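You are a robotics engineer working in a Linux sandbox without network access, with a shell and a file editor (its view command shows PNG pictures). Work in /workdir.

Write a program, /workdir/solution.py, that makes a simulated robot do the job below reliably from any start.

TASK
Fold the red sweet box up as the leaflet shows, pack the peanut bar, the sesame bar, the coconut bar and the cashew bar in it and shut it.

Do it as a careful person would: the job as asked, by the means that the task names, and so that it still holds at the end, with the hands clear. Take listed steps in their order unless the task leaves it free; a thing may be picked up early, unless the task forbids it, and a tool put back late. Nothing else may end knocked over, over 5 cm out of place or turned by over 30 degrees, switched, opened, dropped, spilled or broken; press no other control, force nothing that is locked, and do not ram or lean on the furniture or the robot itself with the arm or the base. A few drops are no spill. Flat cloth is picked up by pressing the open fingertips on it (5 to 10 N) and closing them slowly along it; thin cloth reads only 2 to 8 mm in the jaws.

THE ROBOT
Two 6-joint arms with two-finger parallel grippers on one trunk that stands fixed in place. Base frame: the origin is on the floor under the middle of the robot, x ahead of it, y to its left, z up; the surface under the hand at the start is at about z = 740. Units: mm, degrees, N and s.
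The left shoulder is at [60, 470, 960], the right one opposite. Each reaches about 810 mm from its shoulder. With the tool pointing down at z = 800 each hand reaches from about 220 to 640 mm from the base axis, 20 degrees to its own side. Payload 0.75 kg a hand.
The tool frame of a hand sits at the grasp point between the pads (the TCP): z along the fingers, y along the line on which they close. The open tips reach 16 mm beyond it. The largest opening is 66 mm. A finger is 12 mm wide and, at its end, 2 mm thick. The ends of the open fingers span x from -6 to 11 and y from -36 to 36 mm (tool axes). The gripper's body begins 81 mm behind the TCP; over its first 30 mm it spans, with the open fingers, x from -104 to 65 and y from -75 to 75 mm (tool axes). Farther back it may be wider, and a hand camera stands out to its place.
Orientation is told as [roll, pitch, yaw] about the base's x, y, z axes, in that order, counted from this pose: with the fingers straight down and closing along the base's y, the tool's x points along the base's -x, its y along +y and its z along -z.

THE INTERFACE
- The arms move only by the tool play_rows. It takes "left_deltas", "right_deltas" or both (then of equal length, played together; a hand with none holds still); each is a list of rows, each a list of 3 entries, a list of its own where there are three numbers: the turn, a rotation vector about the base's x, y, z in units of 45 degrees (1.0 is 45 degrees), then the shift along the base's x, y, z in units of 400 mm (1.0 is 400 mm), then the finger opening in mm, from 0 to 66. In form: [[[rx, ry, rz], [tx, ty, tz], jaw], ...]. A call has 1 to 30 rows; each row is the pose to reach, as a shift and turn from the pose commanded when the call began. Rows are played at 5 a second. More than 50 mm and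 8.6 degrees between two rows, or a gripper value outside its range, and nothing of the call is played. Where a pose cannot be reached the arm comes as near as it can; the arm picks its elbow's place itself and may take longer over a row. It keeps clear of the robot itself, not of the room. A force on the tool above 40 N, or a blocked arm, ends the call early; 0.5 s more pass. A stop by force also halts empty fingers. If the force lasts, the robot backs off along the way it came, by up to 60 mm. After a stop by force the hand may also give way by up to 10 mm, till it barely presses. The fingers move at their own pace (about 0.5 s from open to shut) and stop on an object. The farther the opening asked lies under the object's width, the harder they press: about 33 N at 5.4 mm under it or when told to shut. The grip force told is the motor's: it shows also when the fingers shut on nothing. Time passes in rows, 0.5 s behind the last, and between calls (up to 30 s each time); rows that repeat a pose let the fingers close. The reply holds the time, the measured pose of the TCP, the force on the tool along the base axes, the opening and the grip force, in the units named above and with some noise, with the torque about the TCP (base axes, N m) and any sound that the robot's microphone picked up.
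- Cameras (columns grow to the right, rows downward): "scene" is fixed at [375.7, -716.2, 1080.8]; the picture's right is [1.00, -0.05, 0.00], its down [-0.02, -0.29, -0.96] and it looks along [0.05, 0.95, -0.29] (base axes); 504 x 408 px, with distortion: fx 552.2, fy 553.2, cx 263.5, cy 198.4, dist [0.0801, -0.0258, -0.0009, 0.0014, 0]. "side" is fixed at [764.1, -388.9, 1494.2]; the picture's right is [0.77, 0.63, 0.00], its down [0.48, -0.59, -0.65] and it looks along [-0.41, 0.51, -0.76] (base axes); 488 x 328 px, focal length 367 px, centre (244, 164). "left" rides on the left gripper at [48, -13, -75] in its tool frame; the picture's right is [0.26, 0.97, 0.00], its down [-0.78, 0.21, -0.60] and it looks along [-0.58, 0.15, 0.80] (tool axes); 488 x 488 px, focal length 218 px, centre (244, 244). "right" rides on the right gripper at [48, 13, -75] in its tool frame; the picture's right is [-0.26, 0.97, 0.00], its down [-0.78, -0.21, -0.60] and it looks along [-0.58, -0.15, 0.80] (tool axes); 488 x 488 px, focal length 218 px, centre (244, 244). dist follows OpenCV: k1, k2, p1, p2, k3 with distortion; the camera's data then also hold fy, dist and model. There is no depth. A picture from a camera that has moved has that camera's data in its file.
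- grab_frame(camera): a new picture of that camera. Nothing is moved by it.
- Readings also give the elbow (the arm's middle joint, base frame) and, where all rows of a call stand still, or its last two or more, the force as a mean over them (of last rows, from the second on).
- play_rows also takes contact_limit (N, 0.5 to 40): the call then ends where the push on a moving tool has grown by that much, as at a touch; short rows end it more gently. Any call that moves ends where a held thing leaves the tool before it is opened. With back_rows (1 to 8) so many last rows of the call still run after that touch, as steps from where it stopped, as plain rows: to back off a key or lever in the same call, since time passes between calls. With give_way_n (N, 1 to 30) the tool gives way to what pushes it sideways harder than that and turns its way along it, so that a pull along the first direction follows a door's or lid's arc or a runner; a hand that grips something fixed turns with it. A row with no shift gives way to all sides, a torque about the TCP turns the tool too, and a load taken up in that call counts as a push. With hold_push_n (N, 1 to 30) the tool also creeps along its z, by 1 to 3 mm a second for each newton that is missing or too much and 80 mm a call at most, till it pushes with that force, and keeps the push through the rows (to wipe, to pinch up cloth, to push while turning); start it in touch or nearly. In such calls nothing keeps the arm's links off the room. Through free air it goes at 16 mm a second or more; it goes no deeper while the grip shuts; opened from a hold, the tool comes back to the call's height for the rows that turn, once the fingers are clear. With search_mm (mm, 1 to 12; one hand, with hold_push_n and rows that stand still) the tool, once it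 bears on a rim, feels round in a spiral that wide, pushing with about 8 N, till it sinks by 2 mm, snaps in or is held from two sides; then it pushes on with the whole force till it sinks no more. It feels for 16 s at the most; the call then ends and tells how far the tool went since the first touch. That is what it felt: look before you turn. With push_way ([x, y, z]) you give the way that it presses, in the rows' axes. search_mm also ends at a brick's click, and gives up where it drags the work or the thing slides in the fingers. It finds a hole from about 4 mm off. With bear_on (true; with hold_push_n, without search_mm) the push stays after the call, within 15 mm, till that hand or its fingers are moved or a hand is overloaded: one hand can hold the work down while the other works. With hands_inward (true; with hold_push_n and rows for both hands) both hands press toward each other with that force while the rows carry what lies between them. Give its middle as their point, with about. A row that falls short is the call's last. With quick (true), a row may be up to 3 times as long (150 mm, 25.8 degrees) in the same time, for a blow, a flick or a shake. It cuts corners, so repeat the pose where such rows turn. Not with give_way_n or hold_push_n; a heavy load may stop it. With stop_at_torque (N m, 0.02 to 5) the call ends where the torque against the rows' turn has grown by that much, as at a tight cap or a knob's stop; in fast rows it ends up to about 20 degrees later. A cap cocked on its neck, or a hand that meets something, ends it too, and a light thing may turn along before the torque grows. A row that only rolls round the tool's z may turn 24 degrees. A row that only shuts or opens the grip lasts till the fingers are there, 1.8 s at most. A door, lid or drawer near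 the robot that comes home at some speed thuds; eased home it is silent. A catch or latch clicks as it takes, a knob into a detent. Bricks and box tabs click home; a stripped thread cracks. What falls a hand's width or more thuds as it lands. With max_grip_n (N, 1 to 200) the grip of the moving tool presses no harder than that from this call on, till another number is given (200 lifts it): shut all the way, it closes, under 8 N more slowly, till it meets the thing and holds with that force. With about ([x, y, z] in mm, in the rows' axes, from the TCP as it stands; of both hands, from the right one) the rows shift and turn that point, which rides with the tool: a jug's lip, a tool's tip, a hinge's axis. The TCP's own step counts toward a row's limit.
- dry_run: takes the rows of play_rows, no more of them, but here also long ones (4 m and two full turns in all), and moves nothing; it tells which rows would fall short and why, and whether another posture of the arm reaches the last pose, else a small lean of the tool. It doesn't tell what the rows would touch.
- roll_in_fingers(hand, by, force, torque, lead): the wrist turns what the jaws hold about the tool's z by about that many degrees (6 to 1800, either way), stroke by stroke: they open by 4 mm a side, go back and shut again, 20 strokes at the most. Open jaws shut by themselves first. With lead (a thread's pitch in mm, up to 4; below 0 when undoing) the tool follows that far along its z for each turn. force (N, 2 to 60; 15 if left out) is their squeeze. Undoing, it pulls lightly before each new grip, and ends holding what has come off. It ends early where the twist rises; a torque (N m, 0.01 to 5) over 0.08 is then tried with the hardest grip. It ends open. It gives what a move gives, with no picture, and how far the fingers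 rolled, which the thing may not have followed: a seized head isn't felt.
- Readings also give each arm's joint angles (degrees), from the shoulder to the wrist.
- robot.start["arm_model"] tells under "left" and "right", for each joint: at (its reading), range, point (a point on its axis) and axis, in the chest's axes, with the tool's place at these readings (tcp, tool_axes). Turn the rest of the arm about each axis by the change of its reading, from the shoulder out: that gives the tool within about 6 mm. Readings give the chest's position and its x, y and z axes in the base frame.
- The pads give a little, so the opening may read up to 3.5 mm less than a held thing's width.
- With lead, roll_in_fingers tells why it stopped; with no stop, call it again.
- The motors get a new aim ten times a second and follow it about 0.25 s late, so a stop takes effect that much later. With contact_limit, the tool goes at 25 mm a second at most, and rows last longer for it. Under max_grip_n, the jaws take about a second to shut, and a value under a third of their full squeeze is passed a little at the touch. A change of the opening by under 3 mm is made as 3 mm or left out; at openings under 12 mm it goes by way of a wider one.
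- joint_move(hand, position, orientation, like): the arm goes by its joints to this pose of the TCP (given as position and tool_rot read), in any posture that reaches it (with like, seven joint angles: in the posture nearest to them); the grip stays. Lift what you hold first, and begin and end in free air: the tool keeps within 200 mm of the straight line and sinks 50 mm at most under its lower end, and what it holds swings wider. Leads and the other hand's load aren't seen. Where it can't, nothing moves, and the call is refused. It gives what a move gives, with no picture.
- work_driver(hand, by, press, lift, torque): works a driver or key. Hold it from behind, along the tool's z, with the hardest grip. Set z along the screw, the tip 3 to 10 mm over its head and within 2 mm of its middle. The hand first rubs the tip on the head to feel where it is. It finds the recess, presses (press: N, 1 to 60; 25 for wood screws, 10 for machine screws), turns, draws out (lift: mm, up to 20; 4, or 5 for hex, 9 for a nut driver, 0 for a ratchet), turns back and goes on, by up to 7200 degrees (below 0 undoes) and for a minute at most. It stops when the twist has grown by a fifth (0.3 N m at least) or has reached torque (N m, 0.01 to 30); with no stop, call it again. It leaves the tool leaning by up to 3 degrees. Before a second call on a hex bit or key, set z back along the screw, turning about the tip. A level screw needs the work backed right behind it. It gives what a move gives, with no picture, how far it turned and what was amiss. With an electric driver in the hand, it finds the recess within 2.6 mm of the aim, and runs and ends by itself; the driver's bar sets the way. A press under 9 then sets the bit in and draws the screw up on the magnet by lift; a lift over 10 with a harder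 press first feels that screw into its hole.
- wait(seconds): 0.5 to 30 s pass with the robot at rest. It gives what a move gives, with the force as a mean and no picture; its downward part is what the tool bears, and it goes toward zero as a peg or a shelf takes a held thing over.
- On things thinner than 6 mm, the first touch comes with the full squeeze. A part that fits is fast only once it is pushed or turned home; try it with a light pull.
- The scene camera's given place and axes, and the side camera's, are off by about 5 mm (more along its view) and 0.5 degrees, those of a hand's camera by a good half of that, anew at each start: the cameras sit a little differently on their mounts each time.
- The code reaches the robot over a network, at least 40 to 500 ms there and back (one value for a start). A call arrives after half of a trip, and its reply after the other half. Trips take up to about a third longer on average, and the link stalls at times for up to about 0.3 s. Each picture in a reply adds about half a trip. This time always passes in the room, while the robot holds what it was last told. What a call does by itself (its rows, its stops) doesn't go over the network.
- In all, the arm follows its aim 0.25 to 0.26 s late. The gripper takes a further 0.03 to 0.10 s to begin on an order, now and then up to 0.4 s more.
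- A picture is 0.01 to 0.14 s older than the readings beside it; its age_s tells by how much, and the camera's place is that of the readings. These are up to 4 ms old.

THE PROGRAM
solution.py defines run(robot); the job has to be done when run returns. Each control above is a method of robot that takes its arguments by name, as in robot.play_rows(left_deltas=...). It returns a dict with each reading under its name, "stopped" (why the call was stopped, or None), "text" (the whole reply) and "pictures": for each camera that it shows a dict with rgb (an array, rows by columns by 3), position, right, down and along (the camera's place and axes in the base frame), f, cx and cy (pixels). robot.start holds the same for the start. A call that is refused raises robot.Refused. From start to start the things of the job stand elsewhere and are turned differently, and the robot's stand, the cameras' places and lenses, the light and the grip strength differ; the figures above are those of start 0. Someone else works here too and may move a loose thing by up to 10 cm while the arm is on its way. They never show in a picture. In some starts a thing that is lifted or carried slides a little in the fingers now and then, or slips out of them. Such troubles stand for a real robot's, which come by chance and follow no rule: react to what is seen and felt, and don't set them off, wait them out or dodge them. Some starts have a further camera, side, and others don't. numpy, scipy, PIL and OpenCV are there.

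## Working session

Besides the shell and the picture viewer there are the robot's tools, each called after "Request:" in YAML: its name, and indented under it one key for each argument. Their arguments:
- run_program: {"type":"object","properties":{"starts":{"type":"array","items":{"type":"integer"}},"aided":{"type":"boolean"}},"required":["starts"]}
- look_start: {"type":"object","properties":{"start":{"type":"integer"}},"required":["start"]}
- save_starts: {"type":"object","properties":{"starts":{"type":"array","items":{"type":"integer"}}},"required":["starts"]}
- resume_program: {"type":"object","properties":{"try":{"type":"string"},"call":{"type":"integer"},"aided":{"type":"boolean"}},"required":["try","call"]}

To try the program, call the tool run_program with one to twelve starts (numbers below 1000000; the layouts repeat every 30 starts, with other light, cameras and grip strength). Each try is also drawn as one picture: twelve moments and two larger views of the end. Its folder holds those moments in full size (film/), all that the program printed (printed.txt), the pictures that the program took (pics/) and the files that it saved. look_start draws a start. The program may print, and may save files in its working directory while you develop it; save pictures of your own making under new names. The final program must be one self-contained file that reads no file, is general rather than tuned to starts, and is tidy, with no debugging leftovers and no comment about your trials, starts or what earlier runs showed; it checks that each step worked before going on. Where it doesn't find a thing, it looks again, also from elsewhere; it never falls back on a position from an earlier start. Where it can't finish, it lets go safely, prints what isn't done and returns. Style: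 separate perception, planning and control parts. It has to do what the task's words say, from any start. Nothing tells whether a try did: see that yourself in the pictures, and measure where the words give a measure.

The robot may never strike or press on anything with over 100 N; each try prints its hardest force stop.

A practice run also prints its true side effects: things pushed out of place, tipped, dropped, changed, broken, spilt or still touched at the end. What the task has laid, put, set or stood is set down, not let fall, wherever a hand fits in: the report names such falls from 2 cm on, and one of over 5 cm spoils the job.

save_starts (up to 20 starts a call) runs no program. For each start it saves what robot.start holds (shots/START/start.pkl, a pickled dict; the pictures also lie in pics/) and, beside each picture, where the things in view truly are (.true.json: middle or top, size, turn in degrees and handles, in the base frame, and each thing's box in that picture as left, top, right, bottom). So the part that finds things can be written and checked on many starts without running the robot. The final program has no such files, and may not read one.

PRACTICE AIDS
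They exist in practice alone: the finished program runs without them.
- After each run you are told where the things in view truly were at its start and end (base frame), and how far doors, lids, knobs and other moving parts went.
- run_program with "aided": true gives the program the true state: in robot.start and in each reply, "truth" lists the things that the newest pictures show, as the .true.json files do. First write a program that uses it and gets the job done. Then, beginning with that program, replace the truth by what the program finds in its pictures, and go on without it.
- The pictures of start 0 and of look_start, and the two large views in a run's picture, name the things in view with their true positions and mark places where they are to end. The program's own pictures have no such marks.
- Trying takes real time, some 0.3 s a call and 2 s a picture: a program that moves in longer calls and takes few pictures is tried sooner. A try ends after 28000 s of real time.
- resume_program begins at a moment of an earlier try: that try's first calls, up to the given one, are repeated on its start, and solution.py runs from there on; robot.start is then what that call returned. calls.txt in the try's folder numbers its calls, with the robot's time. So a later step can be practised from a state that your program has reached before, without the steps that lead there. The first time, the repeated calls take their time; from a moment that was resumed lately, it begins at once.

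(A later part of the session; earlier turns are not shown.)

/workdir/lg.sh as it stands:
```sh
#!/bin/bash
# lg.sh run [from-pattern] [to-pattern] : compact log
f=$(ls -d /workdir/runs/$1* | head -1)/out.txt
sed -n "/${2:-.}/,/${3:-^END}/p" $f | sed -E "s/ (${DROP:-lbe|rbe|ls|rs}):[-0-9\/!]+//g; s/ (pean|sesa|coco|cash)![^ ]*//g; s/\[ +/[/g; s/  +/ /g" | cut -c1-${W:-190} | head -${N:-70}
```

View /workdir/runs/056_start32/film.png

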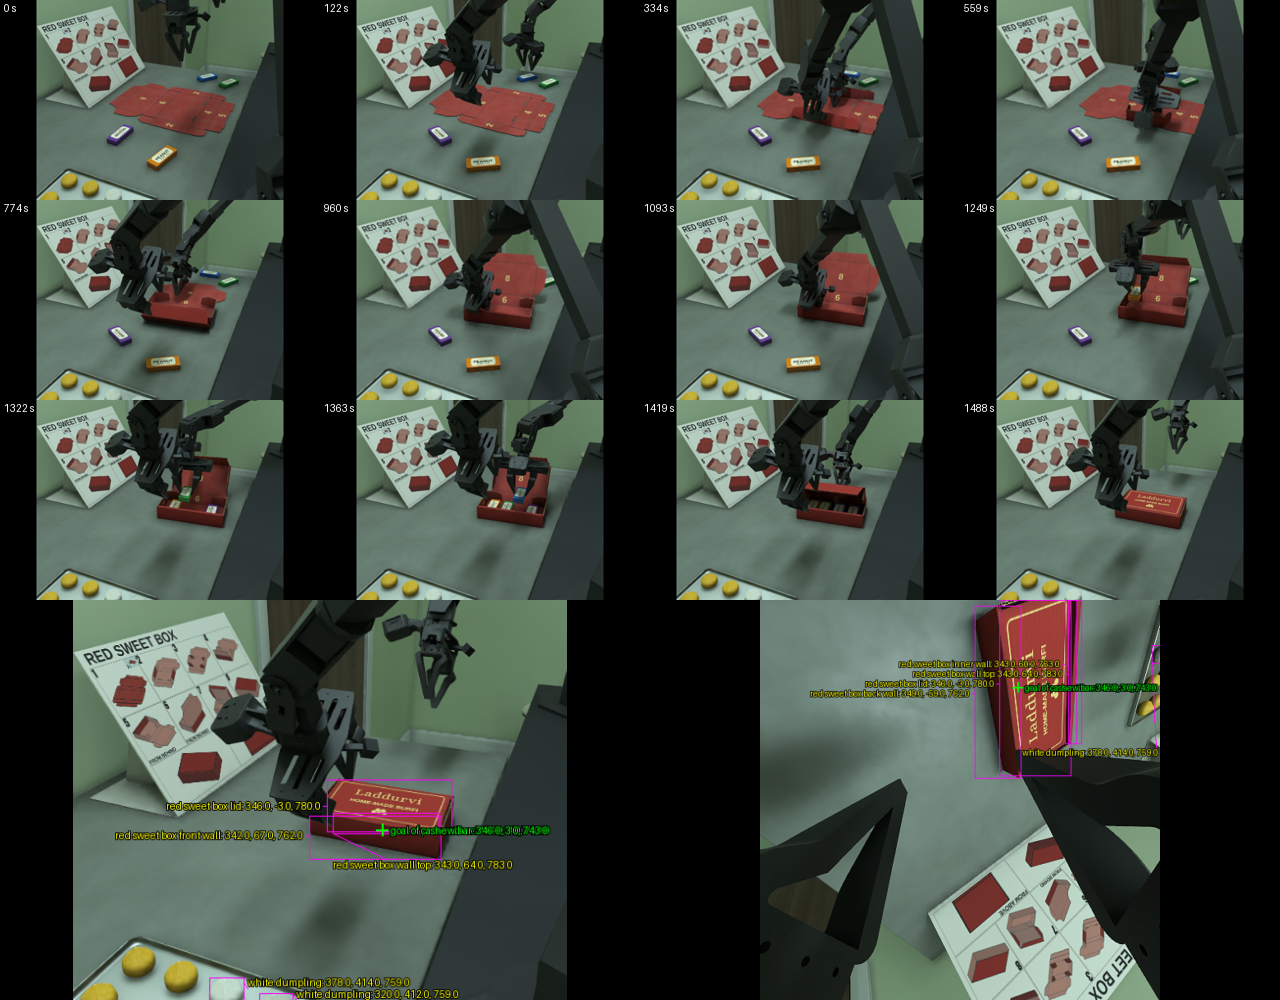

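View /workdir/runs/056_start41/film.png

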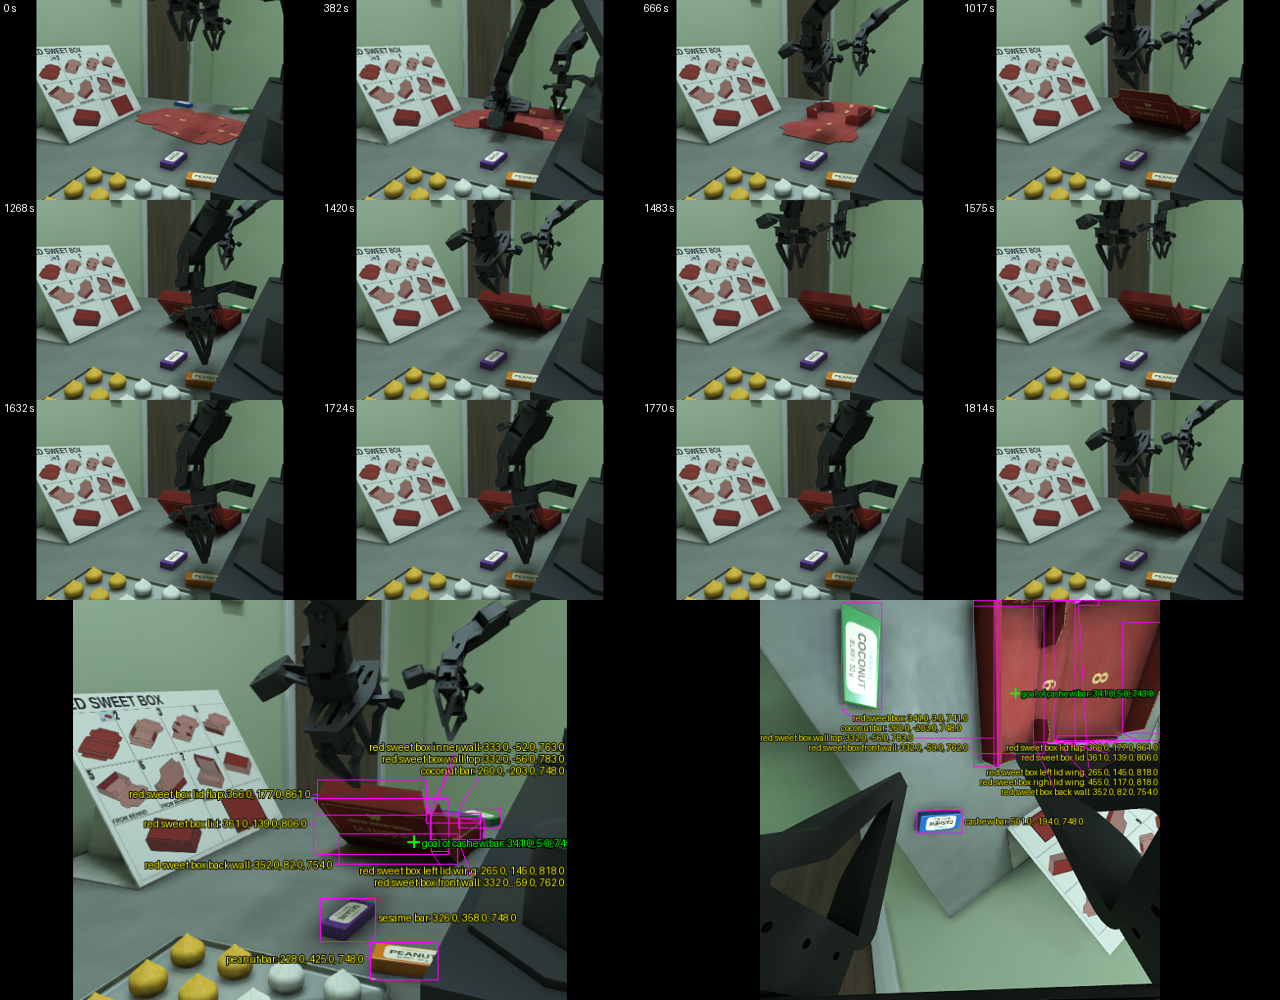

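```bash
cd /workdir; for s in 32 33 35 36 37 40 41 43 44 49 54 58; do echo "== $s"; tail -3 runs/056_start$s/out.txt | cut -c1-200; done; echo; N=60 W=200 DROP="lbe|rbe|ls|rs|lfe|rfe|fron|top|inne|back|lid|lw|rw|flap" ./lg.sh 056_start41 "pack"
```

```text
== 32
676 look m651  front:91/89 top:86/89 inner:93/90 back:88/87 lid:88/95! flap:48/84! ls:95/90 lfe:90/90 lbe:86/89 lw:102/94! rs:90/90 rfe:90/90 rbe:86/89 rw:99/92! box(344,1,-87)/(346,4,-87) pean!7mm,3d
PRINT The box is folded, packed and shut.
END n=676 t=1487 cpu=83
== 33
678 look m558  front:90/89 top:86/89 inner:93/90 back:88/87 lid:89/95 flap:51/85! ls:93/89 lfe:90/90 lbe:85/89 lw:100 rs:94/90 rfe:90/90 rbe:86/89 rw:95/92 box(342,-2,-85)/(342,-4,-85) pean? sesa? coc
PRINT The box is folded, packed and shut.
END n=678 t=1475 cpu=83
== 35
788 look m602  front:91/89 top:86/89 inner:93/90 back:88/87 lid:97/96 flap:64/83! ls:94/90 lfe:90/90 lbe:87/89 lw:100/94! rs:95/90 rfe:90/90 rbe:88/89 rw:94/87! box(337,3,-85)/(335,3,-84) pean!25mm,-7
PRINT The box is folded, packed and shut.
END n=788 t=1488 cpu=97
== 36
725 look m586  front:91/89 top:86/89 inner:93/90 back:87/87 lid:99/95 flap:64/84! ls:95/90 lfe:90 lbe:86/89 lw:99/93 rs:93/90 rfe:90/90 rbe:88/89 rw:96/95 box(341,-4,-83)/(343,-5,-83) sesa!8mm,1deg,ti
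PRINT The box is folded, packed and shut.
END n=725 t=1401 cpu=92
== 37
759 look m573  front:90/89 top:85/89 inner:93/90 back:87/87 lid:98/95 flap:63/85! ls:94/89 lfe:90/90 lbe:86/89 lw:102/93! rs:94/89 rfe:90/90 rbe:86/89 rw:98/93 box(341,1,-84)/(341,-3,-84) pean? sesa? 
PRINT The box is folded, packed and shut.
END n=759 t=1453 cpu=96
== 40
897 look m586  front:92/89 top:86/89 inner:93/90 back:89/87 lid:91/95 flap:61/85! ls:95/89 lfe:90/90 lbe:86/89 lw:102/96! rs:95/90 rfe:90/90 rbe:87/89 rw:100/95 box(343,2,-83)/(341,6,-82) coco!10mm,1d
PRINT The box is folded, packed and shut.
END n=897 t=1728 cpu=121
== 41
817 survey {'pean': (223, -425, 740, 169), 'sesa': (322, -358, 740, 95), 'coco': (255, 202, 740, 30), 'cash': (496, 193, 740, 120)}
PRINT Giving up, because not all bars could be laid in the box. Not done: pack the four bars, shut the lid.
END n=819 t=1814 cpu=106
== 43
804 look m640  front:91/89 top:86/90 inner:93/89 back:88/87 lid:89/94 flap:46/86! ls:94/89 lfe:90/90 lbe:86/89 lw:100/92! rs:92/89 rfe:90/90 rbe:85/89 rw:100/96 box(346,4,-86)/(345,7,-85) pean!23mm,-7
PRINT The box is folded, packed and shut.
END n=804 t=1553 cpu=99
== 44
711 look m562  front:91/89 top:86/88 inner:93/91 back:88/87 lid:89/94 flap:52/85! ls:95/89 lfe:90/90 lbe:86/89 lw:100/91! rs:93/89 rfe:90/90 rbe:85/89 rw:101/92! box(341,0,-84)/(335,1,-84) pean? sesa?
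PRINT The box is folded, packed and shut.
END n=711 t=1359 cpu=86
== 49
631 look m582  front:90/89 top:86/88 inner:93/91 back:88/87 lid:89/95 flap:48/85! ls:94/89 lfe:90/90 lbe:86/89 lw:100/93! rs:95/90 rfe:90/90 rbe:87/89 rw:98/93 box(342,2,-83)/(339,3,-82) coco!6mm,1deg
PRINT The box is folded, packed and shut.
END n=631 t=1357 cpu=78
== 54
699 look m551  front:91/89 top:86/88 inner:93/91 back:88/87 lid:89/94 flap:52/85! ls:93/89 lfe:90 lbe:85/89 lw:106/98! rs:94/89 rfe:90/90 rbe:86/89 rw:99/93 box(341,2,-84)/(338,2,-84) pean? sesa? coco
PRINT The box is folded, packed and shut.
END n=699 t=1570 cpu=93
== 58
664 look m638  front:91/89 top:86/89 inner:93/90 back:88/87 lid:98/95 flap:63/85! ls:94/89 lfe:90/90 lbe:85/89 lw:100/94! rs:92/89 rfe:90/90 rbe:84/89 rw:97/94 box(340,0,-84)/(336,3,-84) pean!7mm,2deg
PRINT The box is folded, packed and shut.
END n=664 t=1369 cpu=78

=== 16 pack n=542 t=1252 cpu=64
542 >> move_bar peanut bar
 !call 548 ["left hand out of reach, approached as far as the arm can: row 3 (row 3: the arm would meet the robot's body; s"]
PRINT Trouble in move_bar: a pose was out of reach
555 look m356 front:90/89 inner:93/91 box(338,-5,-82)/(341,-3,-82)
564 survey {'pean': (223, -424, 740, 170), 'sesa': (322, -358, 740, 94), 'coco': (255, 202, 740, 30), 'cash': (496, 192, 740, 119)}
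564 >> move_bar peanut bar
 !call 569 ["left hand out of reach, approached as far as the arm can: row 3 (row 3: the arm would meet the robot's body; s"]
PRINT Trouble in move_bar: a pose was out of reach
578 look m404 front:90/89 inner:93/91 box(338,-5,-82)/(341,-3,-82)
587 survey {'pean': (223, -424, 740, 170), 'sesa': (322, -358, 740, 95), 'coco': (255, 202, 740, 30), 'cash': (496, 192, 740, 120)}
587 >> move_bar peanut bar
 !call 592 ["left hand out of reach, approached as far as the arm can: row 3 (row 3: the arm would meet the robot's body; s"]
PRINT Trouble in move_bar: a pose was out of reach
601 look m420 front:90/89 inner:93/91 box(338,-5,-82)/(341,-3,-82)
610 survey {'pean': (223, -424, 740, 170), 'sesa': (322, -358, 740, 94), 'coco': (255, 201, 740, 30), 'cash': (496, 192, 740, 120)}
610 >> move_bar peanut bar
 !call 615 ["left hand out of reach, approached as far as the arm can: row 3 (row 3: the arm would meet the robot's body; s"]
PRINT Trouble in move_bar: a pose was out of reach
624 look m413 front:90/89 inner:93/91 box(338,-5,-82)/(341,-3,-82)
633 survey {'pean': (223, -424, 740, 170), 'sesa': (322, -358, 740, 95), 'coco': (255, 201, 740, 30), 'cash': (496, 192, 740, 119)}
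633 >> move_bar peanut bar
 !call 638 ["left hand out of reach, approached as far as the arm can: row 3 (row 3: the arm would meet the robot's body; s"]
PRINT Trouble in move_bar: a pose was out of reach
647 look m419 front:90/89 inner:93/91 box(338,-5,-82)/(341,-3,-82)
656 survey {'pean': (223, -424, 740, 170), 'sesa': (322, -358, 740, 94), 'coco': (255, 202, 740, 30), 'cash': (496, 192, 740, 120)}
656 >> move_bar peanut bar
 !call 661 ["left hand out of reach, approached as far as the arm can: row 3 (row 3: the arm would meet the robot's body; s"]
PRINT Trouble in move_bar: a pose was out of reach
670 look m439 front:89/89 inner:93/91 box(337,-5,-82)/(341,-3,-82)
679 survey {'pean': (223, -424, 740, 170), 'sesa': (322, -358, 740, 94), 'coco': (255, 202, 740, 30), 'cash': (496, 193, 740, 120)}
679 >> move_bar peanut bar
 !call 684 ["left hand out of reach, approached as far as the arm can: row 3 (row 3: the arm would meet the robot's body; s"]
PRINT Trouble in move_bar: a pose was out of reach
693 look m438 front:89/89 inner:93/91 box(337,-5,-82)/(341,-3,-82)
702 survey {'pean': (223, -424, 740, 170), 'sesa': (322, -358, 740, 94), 'coco': (255, 202, 740, 30), 'cash': (496, 192, 740, 119)}
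702 >> move_bar peanut bar
 !call 707 ["left hand out of reach, approached as far as the arm can: row 3 (row 3: the arm would meet the robot's body; s"]
PRINT Trouble in move_bar: a pose was out of reach
716 look m435 front:89/89 inner:93/91 box(338,-5,-82)/(341,-3,-82)
725 survey {'pean': (223, -424, 740, 170), 'sesa': (322, -358, 740, 94), 'coco': (255, 201, 740, 30), 'cash': (496, 193, 740, 120)}
725 >> move_bar peanut bar
 !call 730 ["left hand out of reach, approached as far as the arm can: row 3 (row 3: the arm would meet the robot's body; s"]
PRINT Trouble in move_bar: a pose was out of reach
739 look m446 front:89/89 inner:93/91 box(338,-5,-82)/(341,-3,-82)
748 survey {'pean': (223, -424, 740, 169), 'sesa': (322, -358, 740, 95), 'coco': (255, 202, 740, 30), 'cash': (496, 193, 740, 120)}
748 >> move_bar peanut bar
 !call 753 ["left hand out of reach, approached as far as the arm can: row 3 (row 3: the arm would meet the robot's body; s"]
PRINT Trouble in move_bar: a pose was out of reach
762 look m435 front:89/89 inner:93/91 box(337,-5,-82)/(341,-3,-82)
771 survey {'pean': (223, -424, 740, 170), 'sesa': (322, -358, 740, 95), 'coco': (255, 202, 740, 30), 'cash': (496, 193, 740, 120)}
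771 >> move_bar peanut bar
 !call 776 ["left hand out of reach, approached as far as the arm can: row 3 (row 3: the arm would meet the robot's body; s"]
PRINT Trouble in move_bar: a pose was out of reach
785 look m441 front:89/89 inner:93/91 box(338,-5,-82)/(341,-3,-82)
794 survey {'pean': (223, -425, 740, 170), 'sesa': (322, -358, 740, 94), 'coco': (255, 201, 740, 30), 'cash': (496, 192, 740, 120)}
794 >> move_bar peanut bar
 !call 799 ["left hand out of reach, approached as far as the arm can: row 3 (row 3: the arm would meet the robot's body; s"]
PRINT Trouble in move_bar: a pose was out of reach
808 look m438 front:89/89 inner:93/91 box(338,-5,-82)/(341,-3,-82)
```

```bash
cd /workdir; cat src/00_head.py src/70_job.py
```

```text
"""Fold the red sweet box as the leaflet shows, pack the four bars in it and shut it.

Parts: models (box, hand, arm), perception, control, planning, the job.
Units: mm, degrees, N.  Box axes: u towards the lid, v to the left, w up.
"""
import cv2
import numpy as np
from scipy.ndimage import map_coordinates
from scipy.optimize import minimize
from scipy.spatial import cKDTree
from scipy.spatial.transform import Rotation

HANDS = ("left", "right")
SIGN = {"left": 1, "right": -1}
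OTHER = {"left": "right", "right": "left"}
TABLE = 740.0
UP = np.array([0.0, 0.0, 1.0])
DOWNWARD = np.diag([-1.0, 1.0, -1.0])
FLIP = np.array([1.0, -1.0, 1.0])
DEG = np.pi / 180


class Trouble(Exception):
    """An action did not go as planned."""


def vec(*values):
    return np.array(values, float)


def unit(v):
    return np.asarray(v, float) / np.linalg.norm(v)


def turn(rotvec):
    """Rotation matrix of a rotation vector given in degrees."""
    return cv2.Rodrigues(np.asarray(rotvec, float) * DEG)[0]


def turn_of(R):
    """Rotation vector, in degrees, of a rotation matrix."""
    return Rotation.from_matrix(R).as_rotvec(degrees=True)


def attitude(roll, pitch, yaw):
    return turn((0, 0, yaw)) @ turn((0, pitch, 0)) @ turn((roll, 0, 0)) @ DOWNWARD


def leaning(tilt, toward, yaw=0.0):
    """Axes of a hand that points down at this yaw and then leans its wrist towards a compass angle."""
    return turn(tilt * vec(-sind(toward), cosd(toward), 0)) @ attitude(0, 0, yaw)


def squared_up(M):
    u, _, v = np.linalg.svd(np.asarray(M, float))
    return u @ v


def skew(v):
    return np.array([[0, -v[2], v[1]], [v[2], 0, -v[0]], [-v[1], v[0], 0]])


def wrap(angle, period=360.0):
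    return (angle + period / 2) % period - period / 2


def lattice(xs, ys, z):
    """Points over all pairs of these x and y, as an array of rows by columns by 3."""
    x, y = np.meshgrid(xs, ys)
    return np.stack([x, y, np.full(x.shape, float(z))], -1)


def cosd(a):
    return np.cos(a * DEG)


def sind(a):
    return np.sin(a * DEG)


class Skills(Folds):
    """Adds the handling of the bars, which are soft and are gripped lightly."""

    def hover(self, name, goal):
        """Bring a hand over a bar and see it from there; returns the grasp and where the bar is."""
        bar = self.bars.pop(name)
        try:
            for _ in range(3):
                grasp = choose_grasp(self.world, bar, goal, self.room())
                if not grasp:
                    raise Trouble(f"no hand can take the {name}")
                self.bars[name] = bar
                self.travel(grasp.hand, grasp.taking(bar).shifted(45 * UP), within=4)
                del self.bars[name]
                found = find_bar([self.rig.view(grasp.hand), self.rig.view("scene")], name, bar)
                if not found:
                    raise Trouble(f"the {name} is not where it was")
                if found.off(bar) < 15:
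                    return grasp, Bar(*found.p, bar.yaw + wrap(found.yaw - bar.yaw, 180))
                bar = found
            raise Trouble(f"the {name} does not lie still")
        finally:
            self.bars[name] = bar

    def has_bar(self, hand):
        return abs(self.rig.arms[hand].gap - BAR[1]) < 6

    def lay_down(self, hand, pose):
        self.rig.move({hand: pose.shifted(3 * UP)}, 20, within=1.2)
        self.follow(hand, [pose.but(push=-3 * UP)], step=3)
        opened = pose.but(jaw=BAR[1] + 7, load=None)
        self.rig.move({hand: [opened] * 3 + [opened.shifted(60 * UP)]}, 20, max_grip_n=200)

    def move_bar(self, name, goal):
        """Take a bar and lay it down; goal() tells where, as the box is then seen."""
        rig = self.rig
        grasp, bar = self.hover(name, goal())
        hand, take, held = grasp.hand, grasp.taking(bar), grasp.holding(bar)
        rig.move({hand: [take.shifted(18 * UP), take]}, 15, within=2)
        if rig.pose(hand).at[2] > take.at[2] + 5:
            raise Trouble(f"the fingers do not get down beside the {name}")
        rig.move({hand: [take.but(jaw=0)] * 7}, free=False, max_grip_n=5)
        if not self.has_bar(hand):
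            raise Trouble(f"the fingers missed the {name}")
        del self.bars[name]
        above = UP * (56 if goal().p[2] > TABLE else 28)
        try:
            rig.move({hand: held.shifted(26 * UP)}, 15)
            self.travel(hand, grasp.laying(goal()).shifted(above), within=4)
        except Trouble:
            if self.has_bar(hand):
                self.travel(hand, held.shifted(26 * UP))
                self.lay_down(hand, held)
            raise
        if not self.has_bar(hand):
            raise Trouble(f"the {name} slipped from the fingers")
        views = [rig.view(hand), rig.view("scene")]
        carried = Bar(*rig.pose(hand).at - grasp.HEIGHT * UP, goal().yaw)
        found = find_bar(views[:1], name, carried, 0.25)
        slid = carried.R[:, 0] * (carried.R[:, 0] @ (found.p - carried.p) if found and found.off(carried) < 30 else 0)
        self.world.update(views, [])
        place = grasp.laying(goal()).shifted(-slid)
        if place.shifted(above).off(rig.goal(hand)) > 6:
            self.travel(hand, place.shifted(above), within=4)
        self.lay_down(hand, place)
        self.bars[name] = goal()

    def park(self, name, area, later):
        """Lay a bar on bare table outside the work area, from where it can be packed in the box as that is later."""
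        bar, others = self.bars[name], np.vstack([BALL, *(b.outline() for n, b in self.bars.items() if n != name)])
        hands = [hand for hand in HANDS if best_grasp(self.world, hand, bar, bar, self.room())]
        spots = [spot for spot in parking_spots(bar, (area, self.cluttered, others[:, :2]), (22, 12, 34))
                 if any(SIGN[hand] * spot.p[1] > -100 for hand in hands)]
        for spot in spots[:20]:
            if (choose_grasp(self.world, bar, spot, self.room())
                    and choose_grasp(self.world, spot, slot(later, 0), Room(later, others), 10)):
                return self.move_bar(name, lambda: spot)
        between_hands = Bar(310, 0, TABLE + CARD, 90)
        if len(hands) == 1 and self.box["right side"] < 20 and cKDTree(others).query(between_hands.outline())[0].min() > 20:
            return self.move_bar(name, lambda: between_hands)
        raise Trouble(f"there is no room to put the {name} aside")


# ======================================================================= the job

class Job:
    """The steps in their order, each looked at before the next one."""

    PARTS = ("fold the box", "pack the four bars", "shut the lid")
    SLOTS = (62, -62, 21, -21)

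    def __init__(self, robot):
        self.skills = Skills(Rig(robot))
        self.stations, self.to_do = [], self.PARTS

    @property
    def box(self):
        return self.skills.box

    def attempt(self, action, *arguments):
        """Run an action; if it goes wrong, let go.  Tells whether it ran to its end."""
        try:
            action(*arguments)
            return True
        except Trouble as trouble:
            print(f"Trouble in {action.__name__}: {trouble}")
            self.skills.let_go()
            return False

    def achieve(self, least, action, *arguments, watch=()):
        """Repeat an action, a little more strongly each time, until the creases are seen at these angles or more."""
        def short():
            return [name for name, angle in least.items() if self.box[name] < angle]

        creases, more = [name for name in (*least, *watch) if name in PANELS], 0
        for _ in range(5):
            if more > 2 or (more and not short()):
                break
            self.make_ready()
            more += self.attempt(action, *arguments, more)
            self.skills.look(creases)
            if short():
                self.skills.look(creases, thorough=True)
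        if short() or not more:
            raise Trouble("these creases do not stay folded: " + ", ".join(least))

    def make_ready(self):
        """Get the bars out of the way and the box to its place, also when someone has moved either."""
        skills, station = self.skills, self.stations[0]
        for _ in range(14):
            area = work_area(self.box, self.stations)
            near = cKDTree(area)
            in_the_way = [name for name, bar in skills.bars.items() if len(self.stations) > 1
                          and near.query(bar.outline()[:, :2])[0].min() < 10]
            if in_the_way:
                skills.let_go()
                if not self.attempt(skills.park, in_the_way[0], area, self.stations[-1].box):
                    skills.survey()
            elif not station.holds(self.box):
                skills.let_go()
                self.attempt(skills.carry if self.box["right side"] > 60 else skills.drag, station.place)
            else:
                return
            skills.look()
        raise Trouble("the box cannot be brought to a place where it can be folded")

    def fold(self):
        skills, self.stations = self.skills, stations(self.box)
        self.achieve({"left side": 7, "right side": 7}, skills.break_edges)
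        for hand in ("right", "left"):
            self.achieve({hand + " side": 78}, skills.raise_side, hand, watch=(hand + " front ear", hand + " back ear"))
        for hand in HANDS:
            self.achieve({hand + " front ear": 62, hand + " back ear": 62}, skills.fold_ears, hand)
        del self.stations[0]
        self.achieve({"front": 7}, skills.tip_base)
        self.achieve({"curl": 45}, skills.crease_inner_wall, watch=("front", "inner"))
        self.achieve({"front": 42}, skills.raise_front, watch=("inner",))
        for _ in range(3):
            self.achieve({"front": 82}, skills.lock_front, watch=("top", "inner"))
            if skills.rig.clicked:
                break
        for name, angle in (("front", 89.3), ("top", 86), ("inner", 93), ("left side", 89), ("right side", 89),
                            ("left front ear", 89.5), ("right front ear", 89.5)):
            skills.world.expect(name, angle, 1)
        self.achieve({"back": 32}, skills.raise_back, watch=("lid", "flap"))
        del self.stations[0]
        for side in HANDS:
            self.achieve({side + " wing": 50}, skills.fold_wing, side, watch=("back", "lid"))
            self.achieve({side + " wing": 90}, skills.double_wing, side, watch=("back", "lid"))
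        self.achieve({"flap": 48}, skills.fold_flap, watch=("back", "lid"))

    def packed(self):
        """The bars that were last seen inside the box, with their places across it."""
        spots = {name: self.box.local(self.skills.bars[name].p) for name in self.skills.seen}
        return {name: v for name, (u, v, w) in spots.items() if abs(u) < 45 and abs(v) < 88 and w < 25}

    def pack(self):
        skills = self.skills
        for _ in range(12):
            packed = self.packed()
            loose = [name for name in HUES if name not in packed]
            if not loose:
                return
            if loose[0] not in skills.bars:
                skills.survey()
                if loose[0] not in skills.bars:
                    raise Trouble(f"the {loose[0]} is not to be seen")
                continue
            self.make_ready()
            v = max(self.SLOTS, key=lambda v: min([30] + [abs(v - other) for other in packed.values()]))
            moved = self.attempt(skills.move_bar, loose[0], lambda: slot(self.box, v))
            skills.look(("back", "lid"))
            if not moved or not set(self.packed()) >= {loose[0], *packed}:
                skills.survey()
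        raise Trouble("not all bars could be laid in the box")

    def run(self):
        self.skills.get_bearings()
        for k, part in enumerate((self.fold, self.pack, self.shut)):
            self.to_do = self.PARTS[k:]
            part()

    def shut(self):
        self.achieve({"back": 80, "lid": 80}, self.skills.shut_lid, watch=("flap",))


def run(robot):
    rig = Rig(robot)
    blanks = find_blank([rig.view(name, robot.start["pictures"][name]) for name in ("scene", *HANDS)])
    job = Job(Mirror(robot) if blanks and blanks[0].p[1] > 0 else robot)
    try:
        job.run()
        print("The box is folded, packed and shut.")
    except Trouble as trouble:
        print(f"Giving up, because {trouble}. Not done: {', '.join(job.to_do)}.")
        try:
            job.skills.stand_back()
        except Trouble as further:
            print(f"A hand could not draw back: {further}")
```

```bash
cd /workdir; cat src/30_control.py
```

```text
# ======================================================================= control

class Mirror:
    """The robot with left and right exchanged, so that one plan serves a box on either half of the table."""

    def __init__(self, robot):
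        start = robot.start
        self.robot, self.Refused, self.start = robot, robot.Refused, self._reflect(start)
        self.start["chest position"] = FLIP * start["chest position"]
        self.start["chest axes"] = np.outer(FLIP, FLIP) * start["chest axes"]
        self.start["arm_model"] = {}
        for hand in HANDS:
            model = start["arm_model"][OTHER[hand]]
            self.start["arm_model"][hand] = {
                **model, "point": FLIP * model["point"], "axis": -FLIP * model["axis"], "tcp": FLIP * model["tcp"],
                "tool_axes": np.outer(FLIP, FLIP) * model["tool_axes"]}

    @staticmethod
    def _reflect(reply):
        seen = {"stopped": reply.get("stopped"), "text": reply.get("text"), "pictures": {}}
        for hand in HANDS:
            for key, factor in (("_position", FLIP), ("_tool_rot", -FLIP), ("_force", FLIP), ("_torque", -FLIP),
                                ("_joint angles", 1), ("_finger_gap", 1), ("_gripper_force", 1)):
                if OTHER[hand] + key in reply:
                    seen[hand + key] = np.multiply(factor, reply[OTHER[hand] + key])
        for name, picture in (reply.get("pictures") or {}).items():
            rgb, dist = picture["rgb"], picture.get("dist")
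            seen["pictures"][OTHER.get(name, name)] = {
                **picture, **{key: FLIP * picture[key] for key in ("position", "down", "along")},
                "right": -FLIP * picture["right"], "rgb": rgb[:, ::-1], "cx": rgb.shape[1] - picture["cx"],
                "dist": None if dist is None else vec(1, 1, 1, -1, 1) * dist}
        return seen

    def play_rows(self, left_deltas=None, right_deltas=None, **options):
        for key, rows in (("right_deltas", left_deltas), ("left_deltas", right_deltas)):
            if rows:
                options[key] = [[(-FLIP * spin).tolist(), (FLIP * shift).tolist(), jaw] for spin, shift, jaw in rows]
        return self._reflect(self.robot.play_rows(**options))

    def grab_frame(self, camera):
        return self._reflect(self.robot.grab_frame(camera=OTHER.get(camera, camera)))

    def wait(self, seconds):
        return self._reflect(self.robot.wait(seconds=seconds))


class Pose:
    """A true pose of a hand: where its point (tool frame) is, its axes, its opening and its push.

    load holds points, in the tool frame, on a bar between the fingers.
    """

    def __init__(self, at, R, jaw=0.0, point=TIP, push=(0, 0, 0), load=None):
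        self.at, self.R, self.jaw, self.point, self.push = vec(*at), R, float(jaw), point, vec(*push)
        self.load = load

    @property
    def tcp(self):
        return self.at - self.R @ self.point

    def but(self, **changes):
        return Pose(**{**vars(self), **changes})

    def shifted(self, shift):
        return self.but(at=self.at + shift)

    def turned(self, pivot, rotvec):
        return self.but(at=pivot + turn(rotvec) @ (self.at - pivot), R=turn(rotvec) @ self.R)

    def backed(self, distance):
        return self.but(at=self.at - distance * self.R[:, 2], push=(0, 0, 0))

    def flipped(self):
        """The same place of the fingers with the hand turned half round."""
        return self.but(R=self.R @ np.diag([-1, -1, 1]), point=self.point * vec(-1, -1, 1) + vec(2 * TIP_X, 0, 0))

    def outline(self):
        parts = hand_parts(self.jaw) if self.load is None else [self.load, *hand_parts(BAR[1])]
        return np.vstack(parts) @ self.R.T + self.tcp

    def toward(self, other, share):
        start = self.tcp + self.R @ other.point
        return Pose(start + (other.at - start) * share, turn(turn_of(other.R @ self.R.T) * share) @ self.R,
                    self.jaw + (other.jaw - self.jaw) * share, other.point,
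                    self.push + (other.push - self.push) * share, other.load)

    def off(self, other):
        """A distance that takes in place, turn and opening."""
        return (np.linalg.norm(self.tcp - other.tcp) + 2 * np.linalg.norm(turn_of(self.R @ other.R.T))
                + 0.3 * abs(self.jaw - other.jaw))


class Arm:
    """What is known of one arm: its readings, its command, and how the joints trail that command."""

    FRICTION = vec(0.17, 0.73, 0.42, 0.22, 0.27, 0.2)
    STIFFNESS = vec(70, 240, 250, 85, 250, 20) * 1000 * DEG ** 2
    WEIGHT = 9.0

    def __init__(self, hand, chain, reply):
        self.hand, self.chain = hand, chain
        self.read(reply)
        self.jaw = min(66.0, self.gap)
        self.offset, self.friction, self.lean = np.zeros(6), self.FRICTION.copy(), np.zeros(6)
        self.doubt = np.tile(np.diag([0.3, 0.05]) ** 2, (6, 1, 1))
        self.resync()

    def read(self, reply):
        hand = self.hand
        if hand + "_position" in reply:
            rough = np.array(reply[hand + "_joint angles"])[[0, 1, 3, 4, 5, 6]]
            pose = vec(*reply[hand + "_position"]), attitude(*reply[hand + "_tool_rot"])
            self.q = self.chain.solve(*pose, rough)[0]
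            self.gap, self.grip = reply[hand + "_finger_gap"], reply[hand + "_gripper_force"]
            self.force, self.torque = vec(*reply[hand + "_force"]), vec(*reply[hand + "_torque"])

    def aim(self, q, lead=0.0):
        """The command that holds the joints at q against the hand's weight, led by further degrees."""
        p, R = self.chain.pose(q)
        sag = self.WEIGHT * self.chain.jacobian(q, p - 100 * R[:, 2])[2] / self.STIFFNESS
        p, R = self.chain.pose(q + sag + lead)
        return p + self.offset[:3], turn(self.offset[3:]) @ R

    def give(self, point):
        """The mm by which this point of the hand yields to a newton, as a matrix."""
        J = self.chain.jacobian(self.q, point)[:3]
        return J / self.STIFFNESS @ J.T

    def resync(self):
        """The command is unknown after a call that ended early: start anew from the readings."""
        self.command = self.aim(self.q)
        self.doubt[:, 0, 0] += 0.5 ** 2
        self.goal = None

    def learn(self, wanted, travelled):
        """Correct the command's offset and the joints' friction by how far they ended from the wanted angles."""
        change = np.zeros((6, 2))
        for j in range(6):
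            self.doubt[j, 0, 0] += 0.03 ** 2 + (0.001 * min(travelled, 150)) ** 2
            h = vec(1, self.lean[j])
            gain = self.doubt[j] @ h / (h @ self.doubt[j] @ h + 0.07 ** 2)
            change[j] = gain * (wanted[j] - self.q[j])
            self.doubt[j] -= np.outer(gain, h @ self.doubt[j])
        self.offset += self.chain.jacobian(self.q) @ change[:, 0]
        self.friction = np.clip(self.friction + change[:, 1], 0.5 * self.FRICTION, 1.5 * self.FRICTION)


class Rig:
    """Moves the hands through true poses and takes pictures."""

    def __init__(self, robot):
        start = robot.start
        self.robot, self.reply = robot, start
        chains = {h: Chain(start["arm_model"][h], start["chest position"], start["chest axes"]) for h in HANDS}
        self.world = World(chains)
        self.arms = {h: Arm(h, chains[h], start) for h in HANDS}
        self.holds, self.clicked = {}, False

    def view(self, name, picture=None):
        view = View(name, picture or self.robot.grab_frame(camera=name)["pictures"][name])
        if name in HANDS:
            arm, (offset, axes) = self.arms[name], camera_mount(name)
            R = view.told_R @ axes.T
            view.q, view.gap = arm.chain.solve(view.told_eye - R @ offset, R, arm.q)[0], arm.gap
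        self.world.place(view)
        for hand, arm in self.arms.items():
            view.cover(self.world.parts(hand, arm.q, arm.gap)[:2 if hand == name else None])
        return view

    def pose(self, hand, point=TIP):
        """Where the hand truly is."""
        arm = self.arms[hand]
        p, R = self.world.tool(hand, arm.q)
        return Pose(p + R @ point, R, arm.jaw, point)

    def goal(self, hand):
        """Where the hand was last told to be."""
        return self.arms[hand].goal or self.pose(hand)

    def bulk(self, hand):
        """Points on a hand and, with a margin, around its forearm."""
        elbow, _, wrist = self.world.chains[hand].frames(self.arms[hand].q)[2][2:5]
        return np.vstack([self.goal(hand).outline(), *(p + 60 * BALL for p in np.linspace(elbow, wrist, 9))])

    def move(self, paths, step=30.0, swing=7.0, free=True, within=None, **options):
        """Take hands through their waypoints together, in rows of so many mm and degrees.

        free: the hands end touching nothing; within: then mend the last pose till it is that near (mm).
        Hands that do not end free are kept in holds.
        """
        paths = {h: [w] if isinstance(w, Pose) else list(w) for h, w in paths.items()}
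        self.holds = {h: pose for h, pose in self.holds.items() if h not in paths}
        self._run(paths, step, swing, free, options)
        if not free:
            self.holds.update({h: w[-1] for h, w in paths.items()})
        for _ in range(3 if within else 0):
            off = {h: w[-1:] for h, w in paths.items()
                   if np.linalg.norm(self.pose(h, w[-1].point).at - w[-1].at) > within}
            if not off or any(np.linalg.norm(self.arms[h].force) > 20 for h in off):
                break
            for hand in off:
                self.arms[hand].goal = None
            self._run(off, step, swing, True, options)

    def _run(self, paths, step, swing, free, options):
        """Play paths to their end; card that slips off a finger stops a call, and then the rest is played anew."""
        for _ in range(10):
            self._press_again()
            rows = self._interpolate(paths, step, swing)
            if self._play(rows, free, options):
                return
            if "left the tool" not in (self.reply["stopped"] or ""):
                break
            here = {h: self.pose(h).but(jaw=self.arms[h].gap) for h in rows}
            reached = np.argmin(sum(vec(*map(here[h].off, rows[h])) for h in rows))
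            paths = {h: w[min(reached + 1, len(w) - 1):] for h, w in rows.items()}
        raise Trouble(self.reply["stopped"] or "a pose was out of reach")

    def _interpolate(self, paths, step, swing):
        now, rows = {h: self.goal(h) for h in paths}, {h: [] for h in paths}
        for k in range(max(map(len, paths.values()))):
            then = {h: w[min(k, len(w) - 1)] for h, w in paths.items()}
            n = max(max(np.linalg.norm(then[h].tcp - now[h].tcp) / step,
                        np.linalg.norm(turn_of(then[h].R @ now[h].R.T)) / swing,
                        np.linalg.norm(then[h].push - now[h].push) / 3) for h in paths)
            n = max(1, int(np.ceil(n - 0.05)))
            for h in paths:
                rows[h] += [now[h].toward(then[h], (i + 1) / n) for i in range(n)]
            now = then
        return rows

    def _commands(self, hand, poses, free):
        """Commanded poses that lead the joints by their friction; also the last wanted readings."""
        arm, commands = self.arms[hand], []
        q = arm.q if arm.goal is None else self.world.joints(hand, arm.goal.tcp, arm.goal.R, arm.q)[0]
        anchor = q.copy()
        for pose in poses:
            q, miss = self.world.joints(hand, pose.tcp, pose.R, q)
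            if miss > 3:
                raise Trouble(f"the {hand} hand cannot reach {np.round(pose.at)}")
            moved = np.abs(q - anchor) > 0.04
            arm.lean[moved], anchor[moved] = np.sign(q - anchor)[moved], q[moved]
            load = pose.push @ arm.chain.jacobian(q, pose.at)[:3] / arm.STIFFNESS
            commands.append((*arm.aim(q, load + arm.friction * arm.lean), pose.jaw))
        if free:
            commands += [commands[-1]] * 2 + [(*arm.aim(q), poses[-1].jaw)]
        return commands, q

    def _within_row_limits(self, commands):
        last, rows = {h: self.arms[h].command for h in commands}, {h: [] for h in commands}
        for row in zip(*commands.values()):
            steps = {h: (p - last[h][0], turn_of(R @ last[h][1].T), jaw) for h, (p, R, jaw) in zip(commands, row)}
            n = 1 + int(max(max(np.linalg.norm(shift) / 48, np.linalg.norm(spin) / 8.4)
                            for shift, spin, _ in steps.values()))
            for hand, (shift, spin, jaw) in steps.items():
                p, R = last[hand][:2]
                rows[hand] += [(p + shift * k / n, turn(spin * k / n) @ R, jaw) for k in range(1, n + 1)]
                last[hand] = rows[hand][-1]
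        return rows

    def _play(self, rows, free, options):
        commands, wanted, before = {}, {}, {h: self.pose(h).at for h in rows}
        for hand, poses in rows.items():
            if self.arms[hand].goal is None:
                self.arms[hand].lean[:] = 0
            commands[hand], wanted[hand] = self._commands(hand, poses, free)
        commands = self._within_row_limits(commands)
        while any(commands.values()):
            deltas = {}
            for hand, chunk in commands.items():
                arm = self.arms[hand]
                p0, R0 = arm.command
                deltas[hand + "_deltas"] = [[(turn_of(R @ R0.T) / 45).tolist(), ((p - p0) / 400).tolist(), jaw]
                                            for p, R, jaw in chunk[:30]]
                *arm.command, arm.jaw = chunk[:30][-1]
                commands[hand] = chunk[30:]
            if not self.call(self.robot.play_rows, **deltas, **options):
                for hand in HANDS if self.reply["stopped"] else rows:
                    self.arms[hand].resync()
                return False
        for hand, poses in rows.items():
            arm = self.arms[hand]
            arm.goal = poses[-1]
            if free:
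                arm.learn(wanted[hand], np.linalg.norm(self.pose(hand).at - before[hand]))
        return True

    def _press_again(self):
        """A stop slackens both arms, so a hand that was holding something has to press anew."""
        for _ in range(4):
            slack = {h: [pose] for h, pose in self.holds.items() if self.arms[h].goal is None}
            if slack:
                self._play(self._interpolate(slack, 10, 5), False, {})

    def call(self, control, **arguments):
        """Use a control of the robot and take in its readings; tells whether it ran to its end."""
        try:
            self.reply = control(**arguments)
        except self.robot.Refused as refusal:
            for arm in self.arms.values():
                arm.resync()
            raise Trouble(f"the robot refused a call: {refusal}") from refusal
        for arm in self.arms.values():
            arm.read(self.reply)
        self.clicked |= "click" in self.reply["text"]
        return not self.reply["stopped"] and "out of reach" not in self.reply["text"]
```

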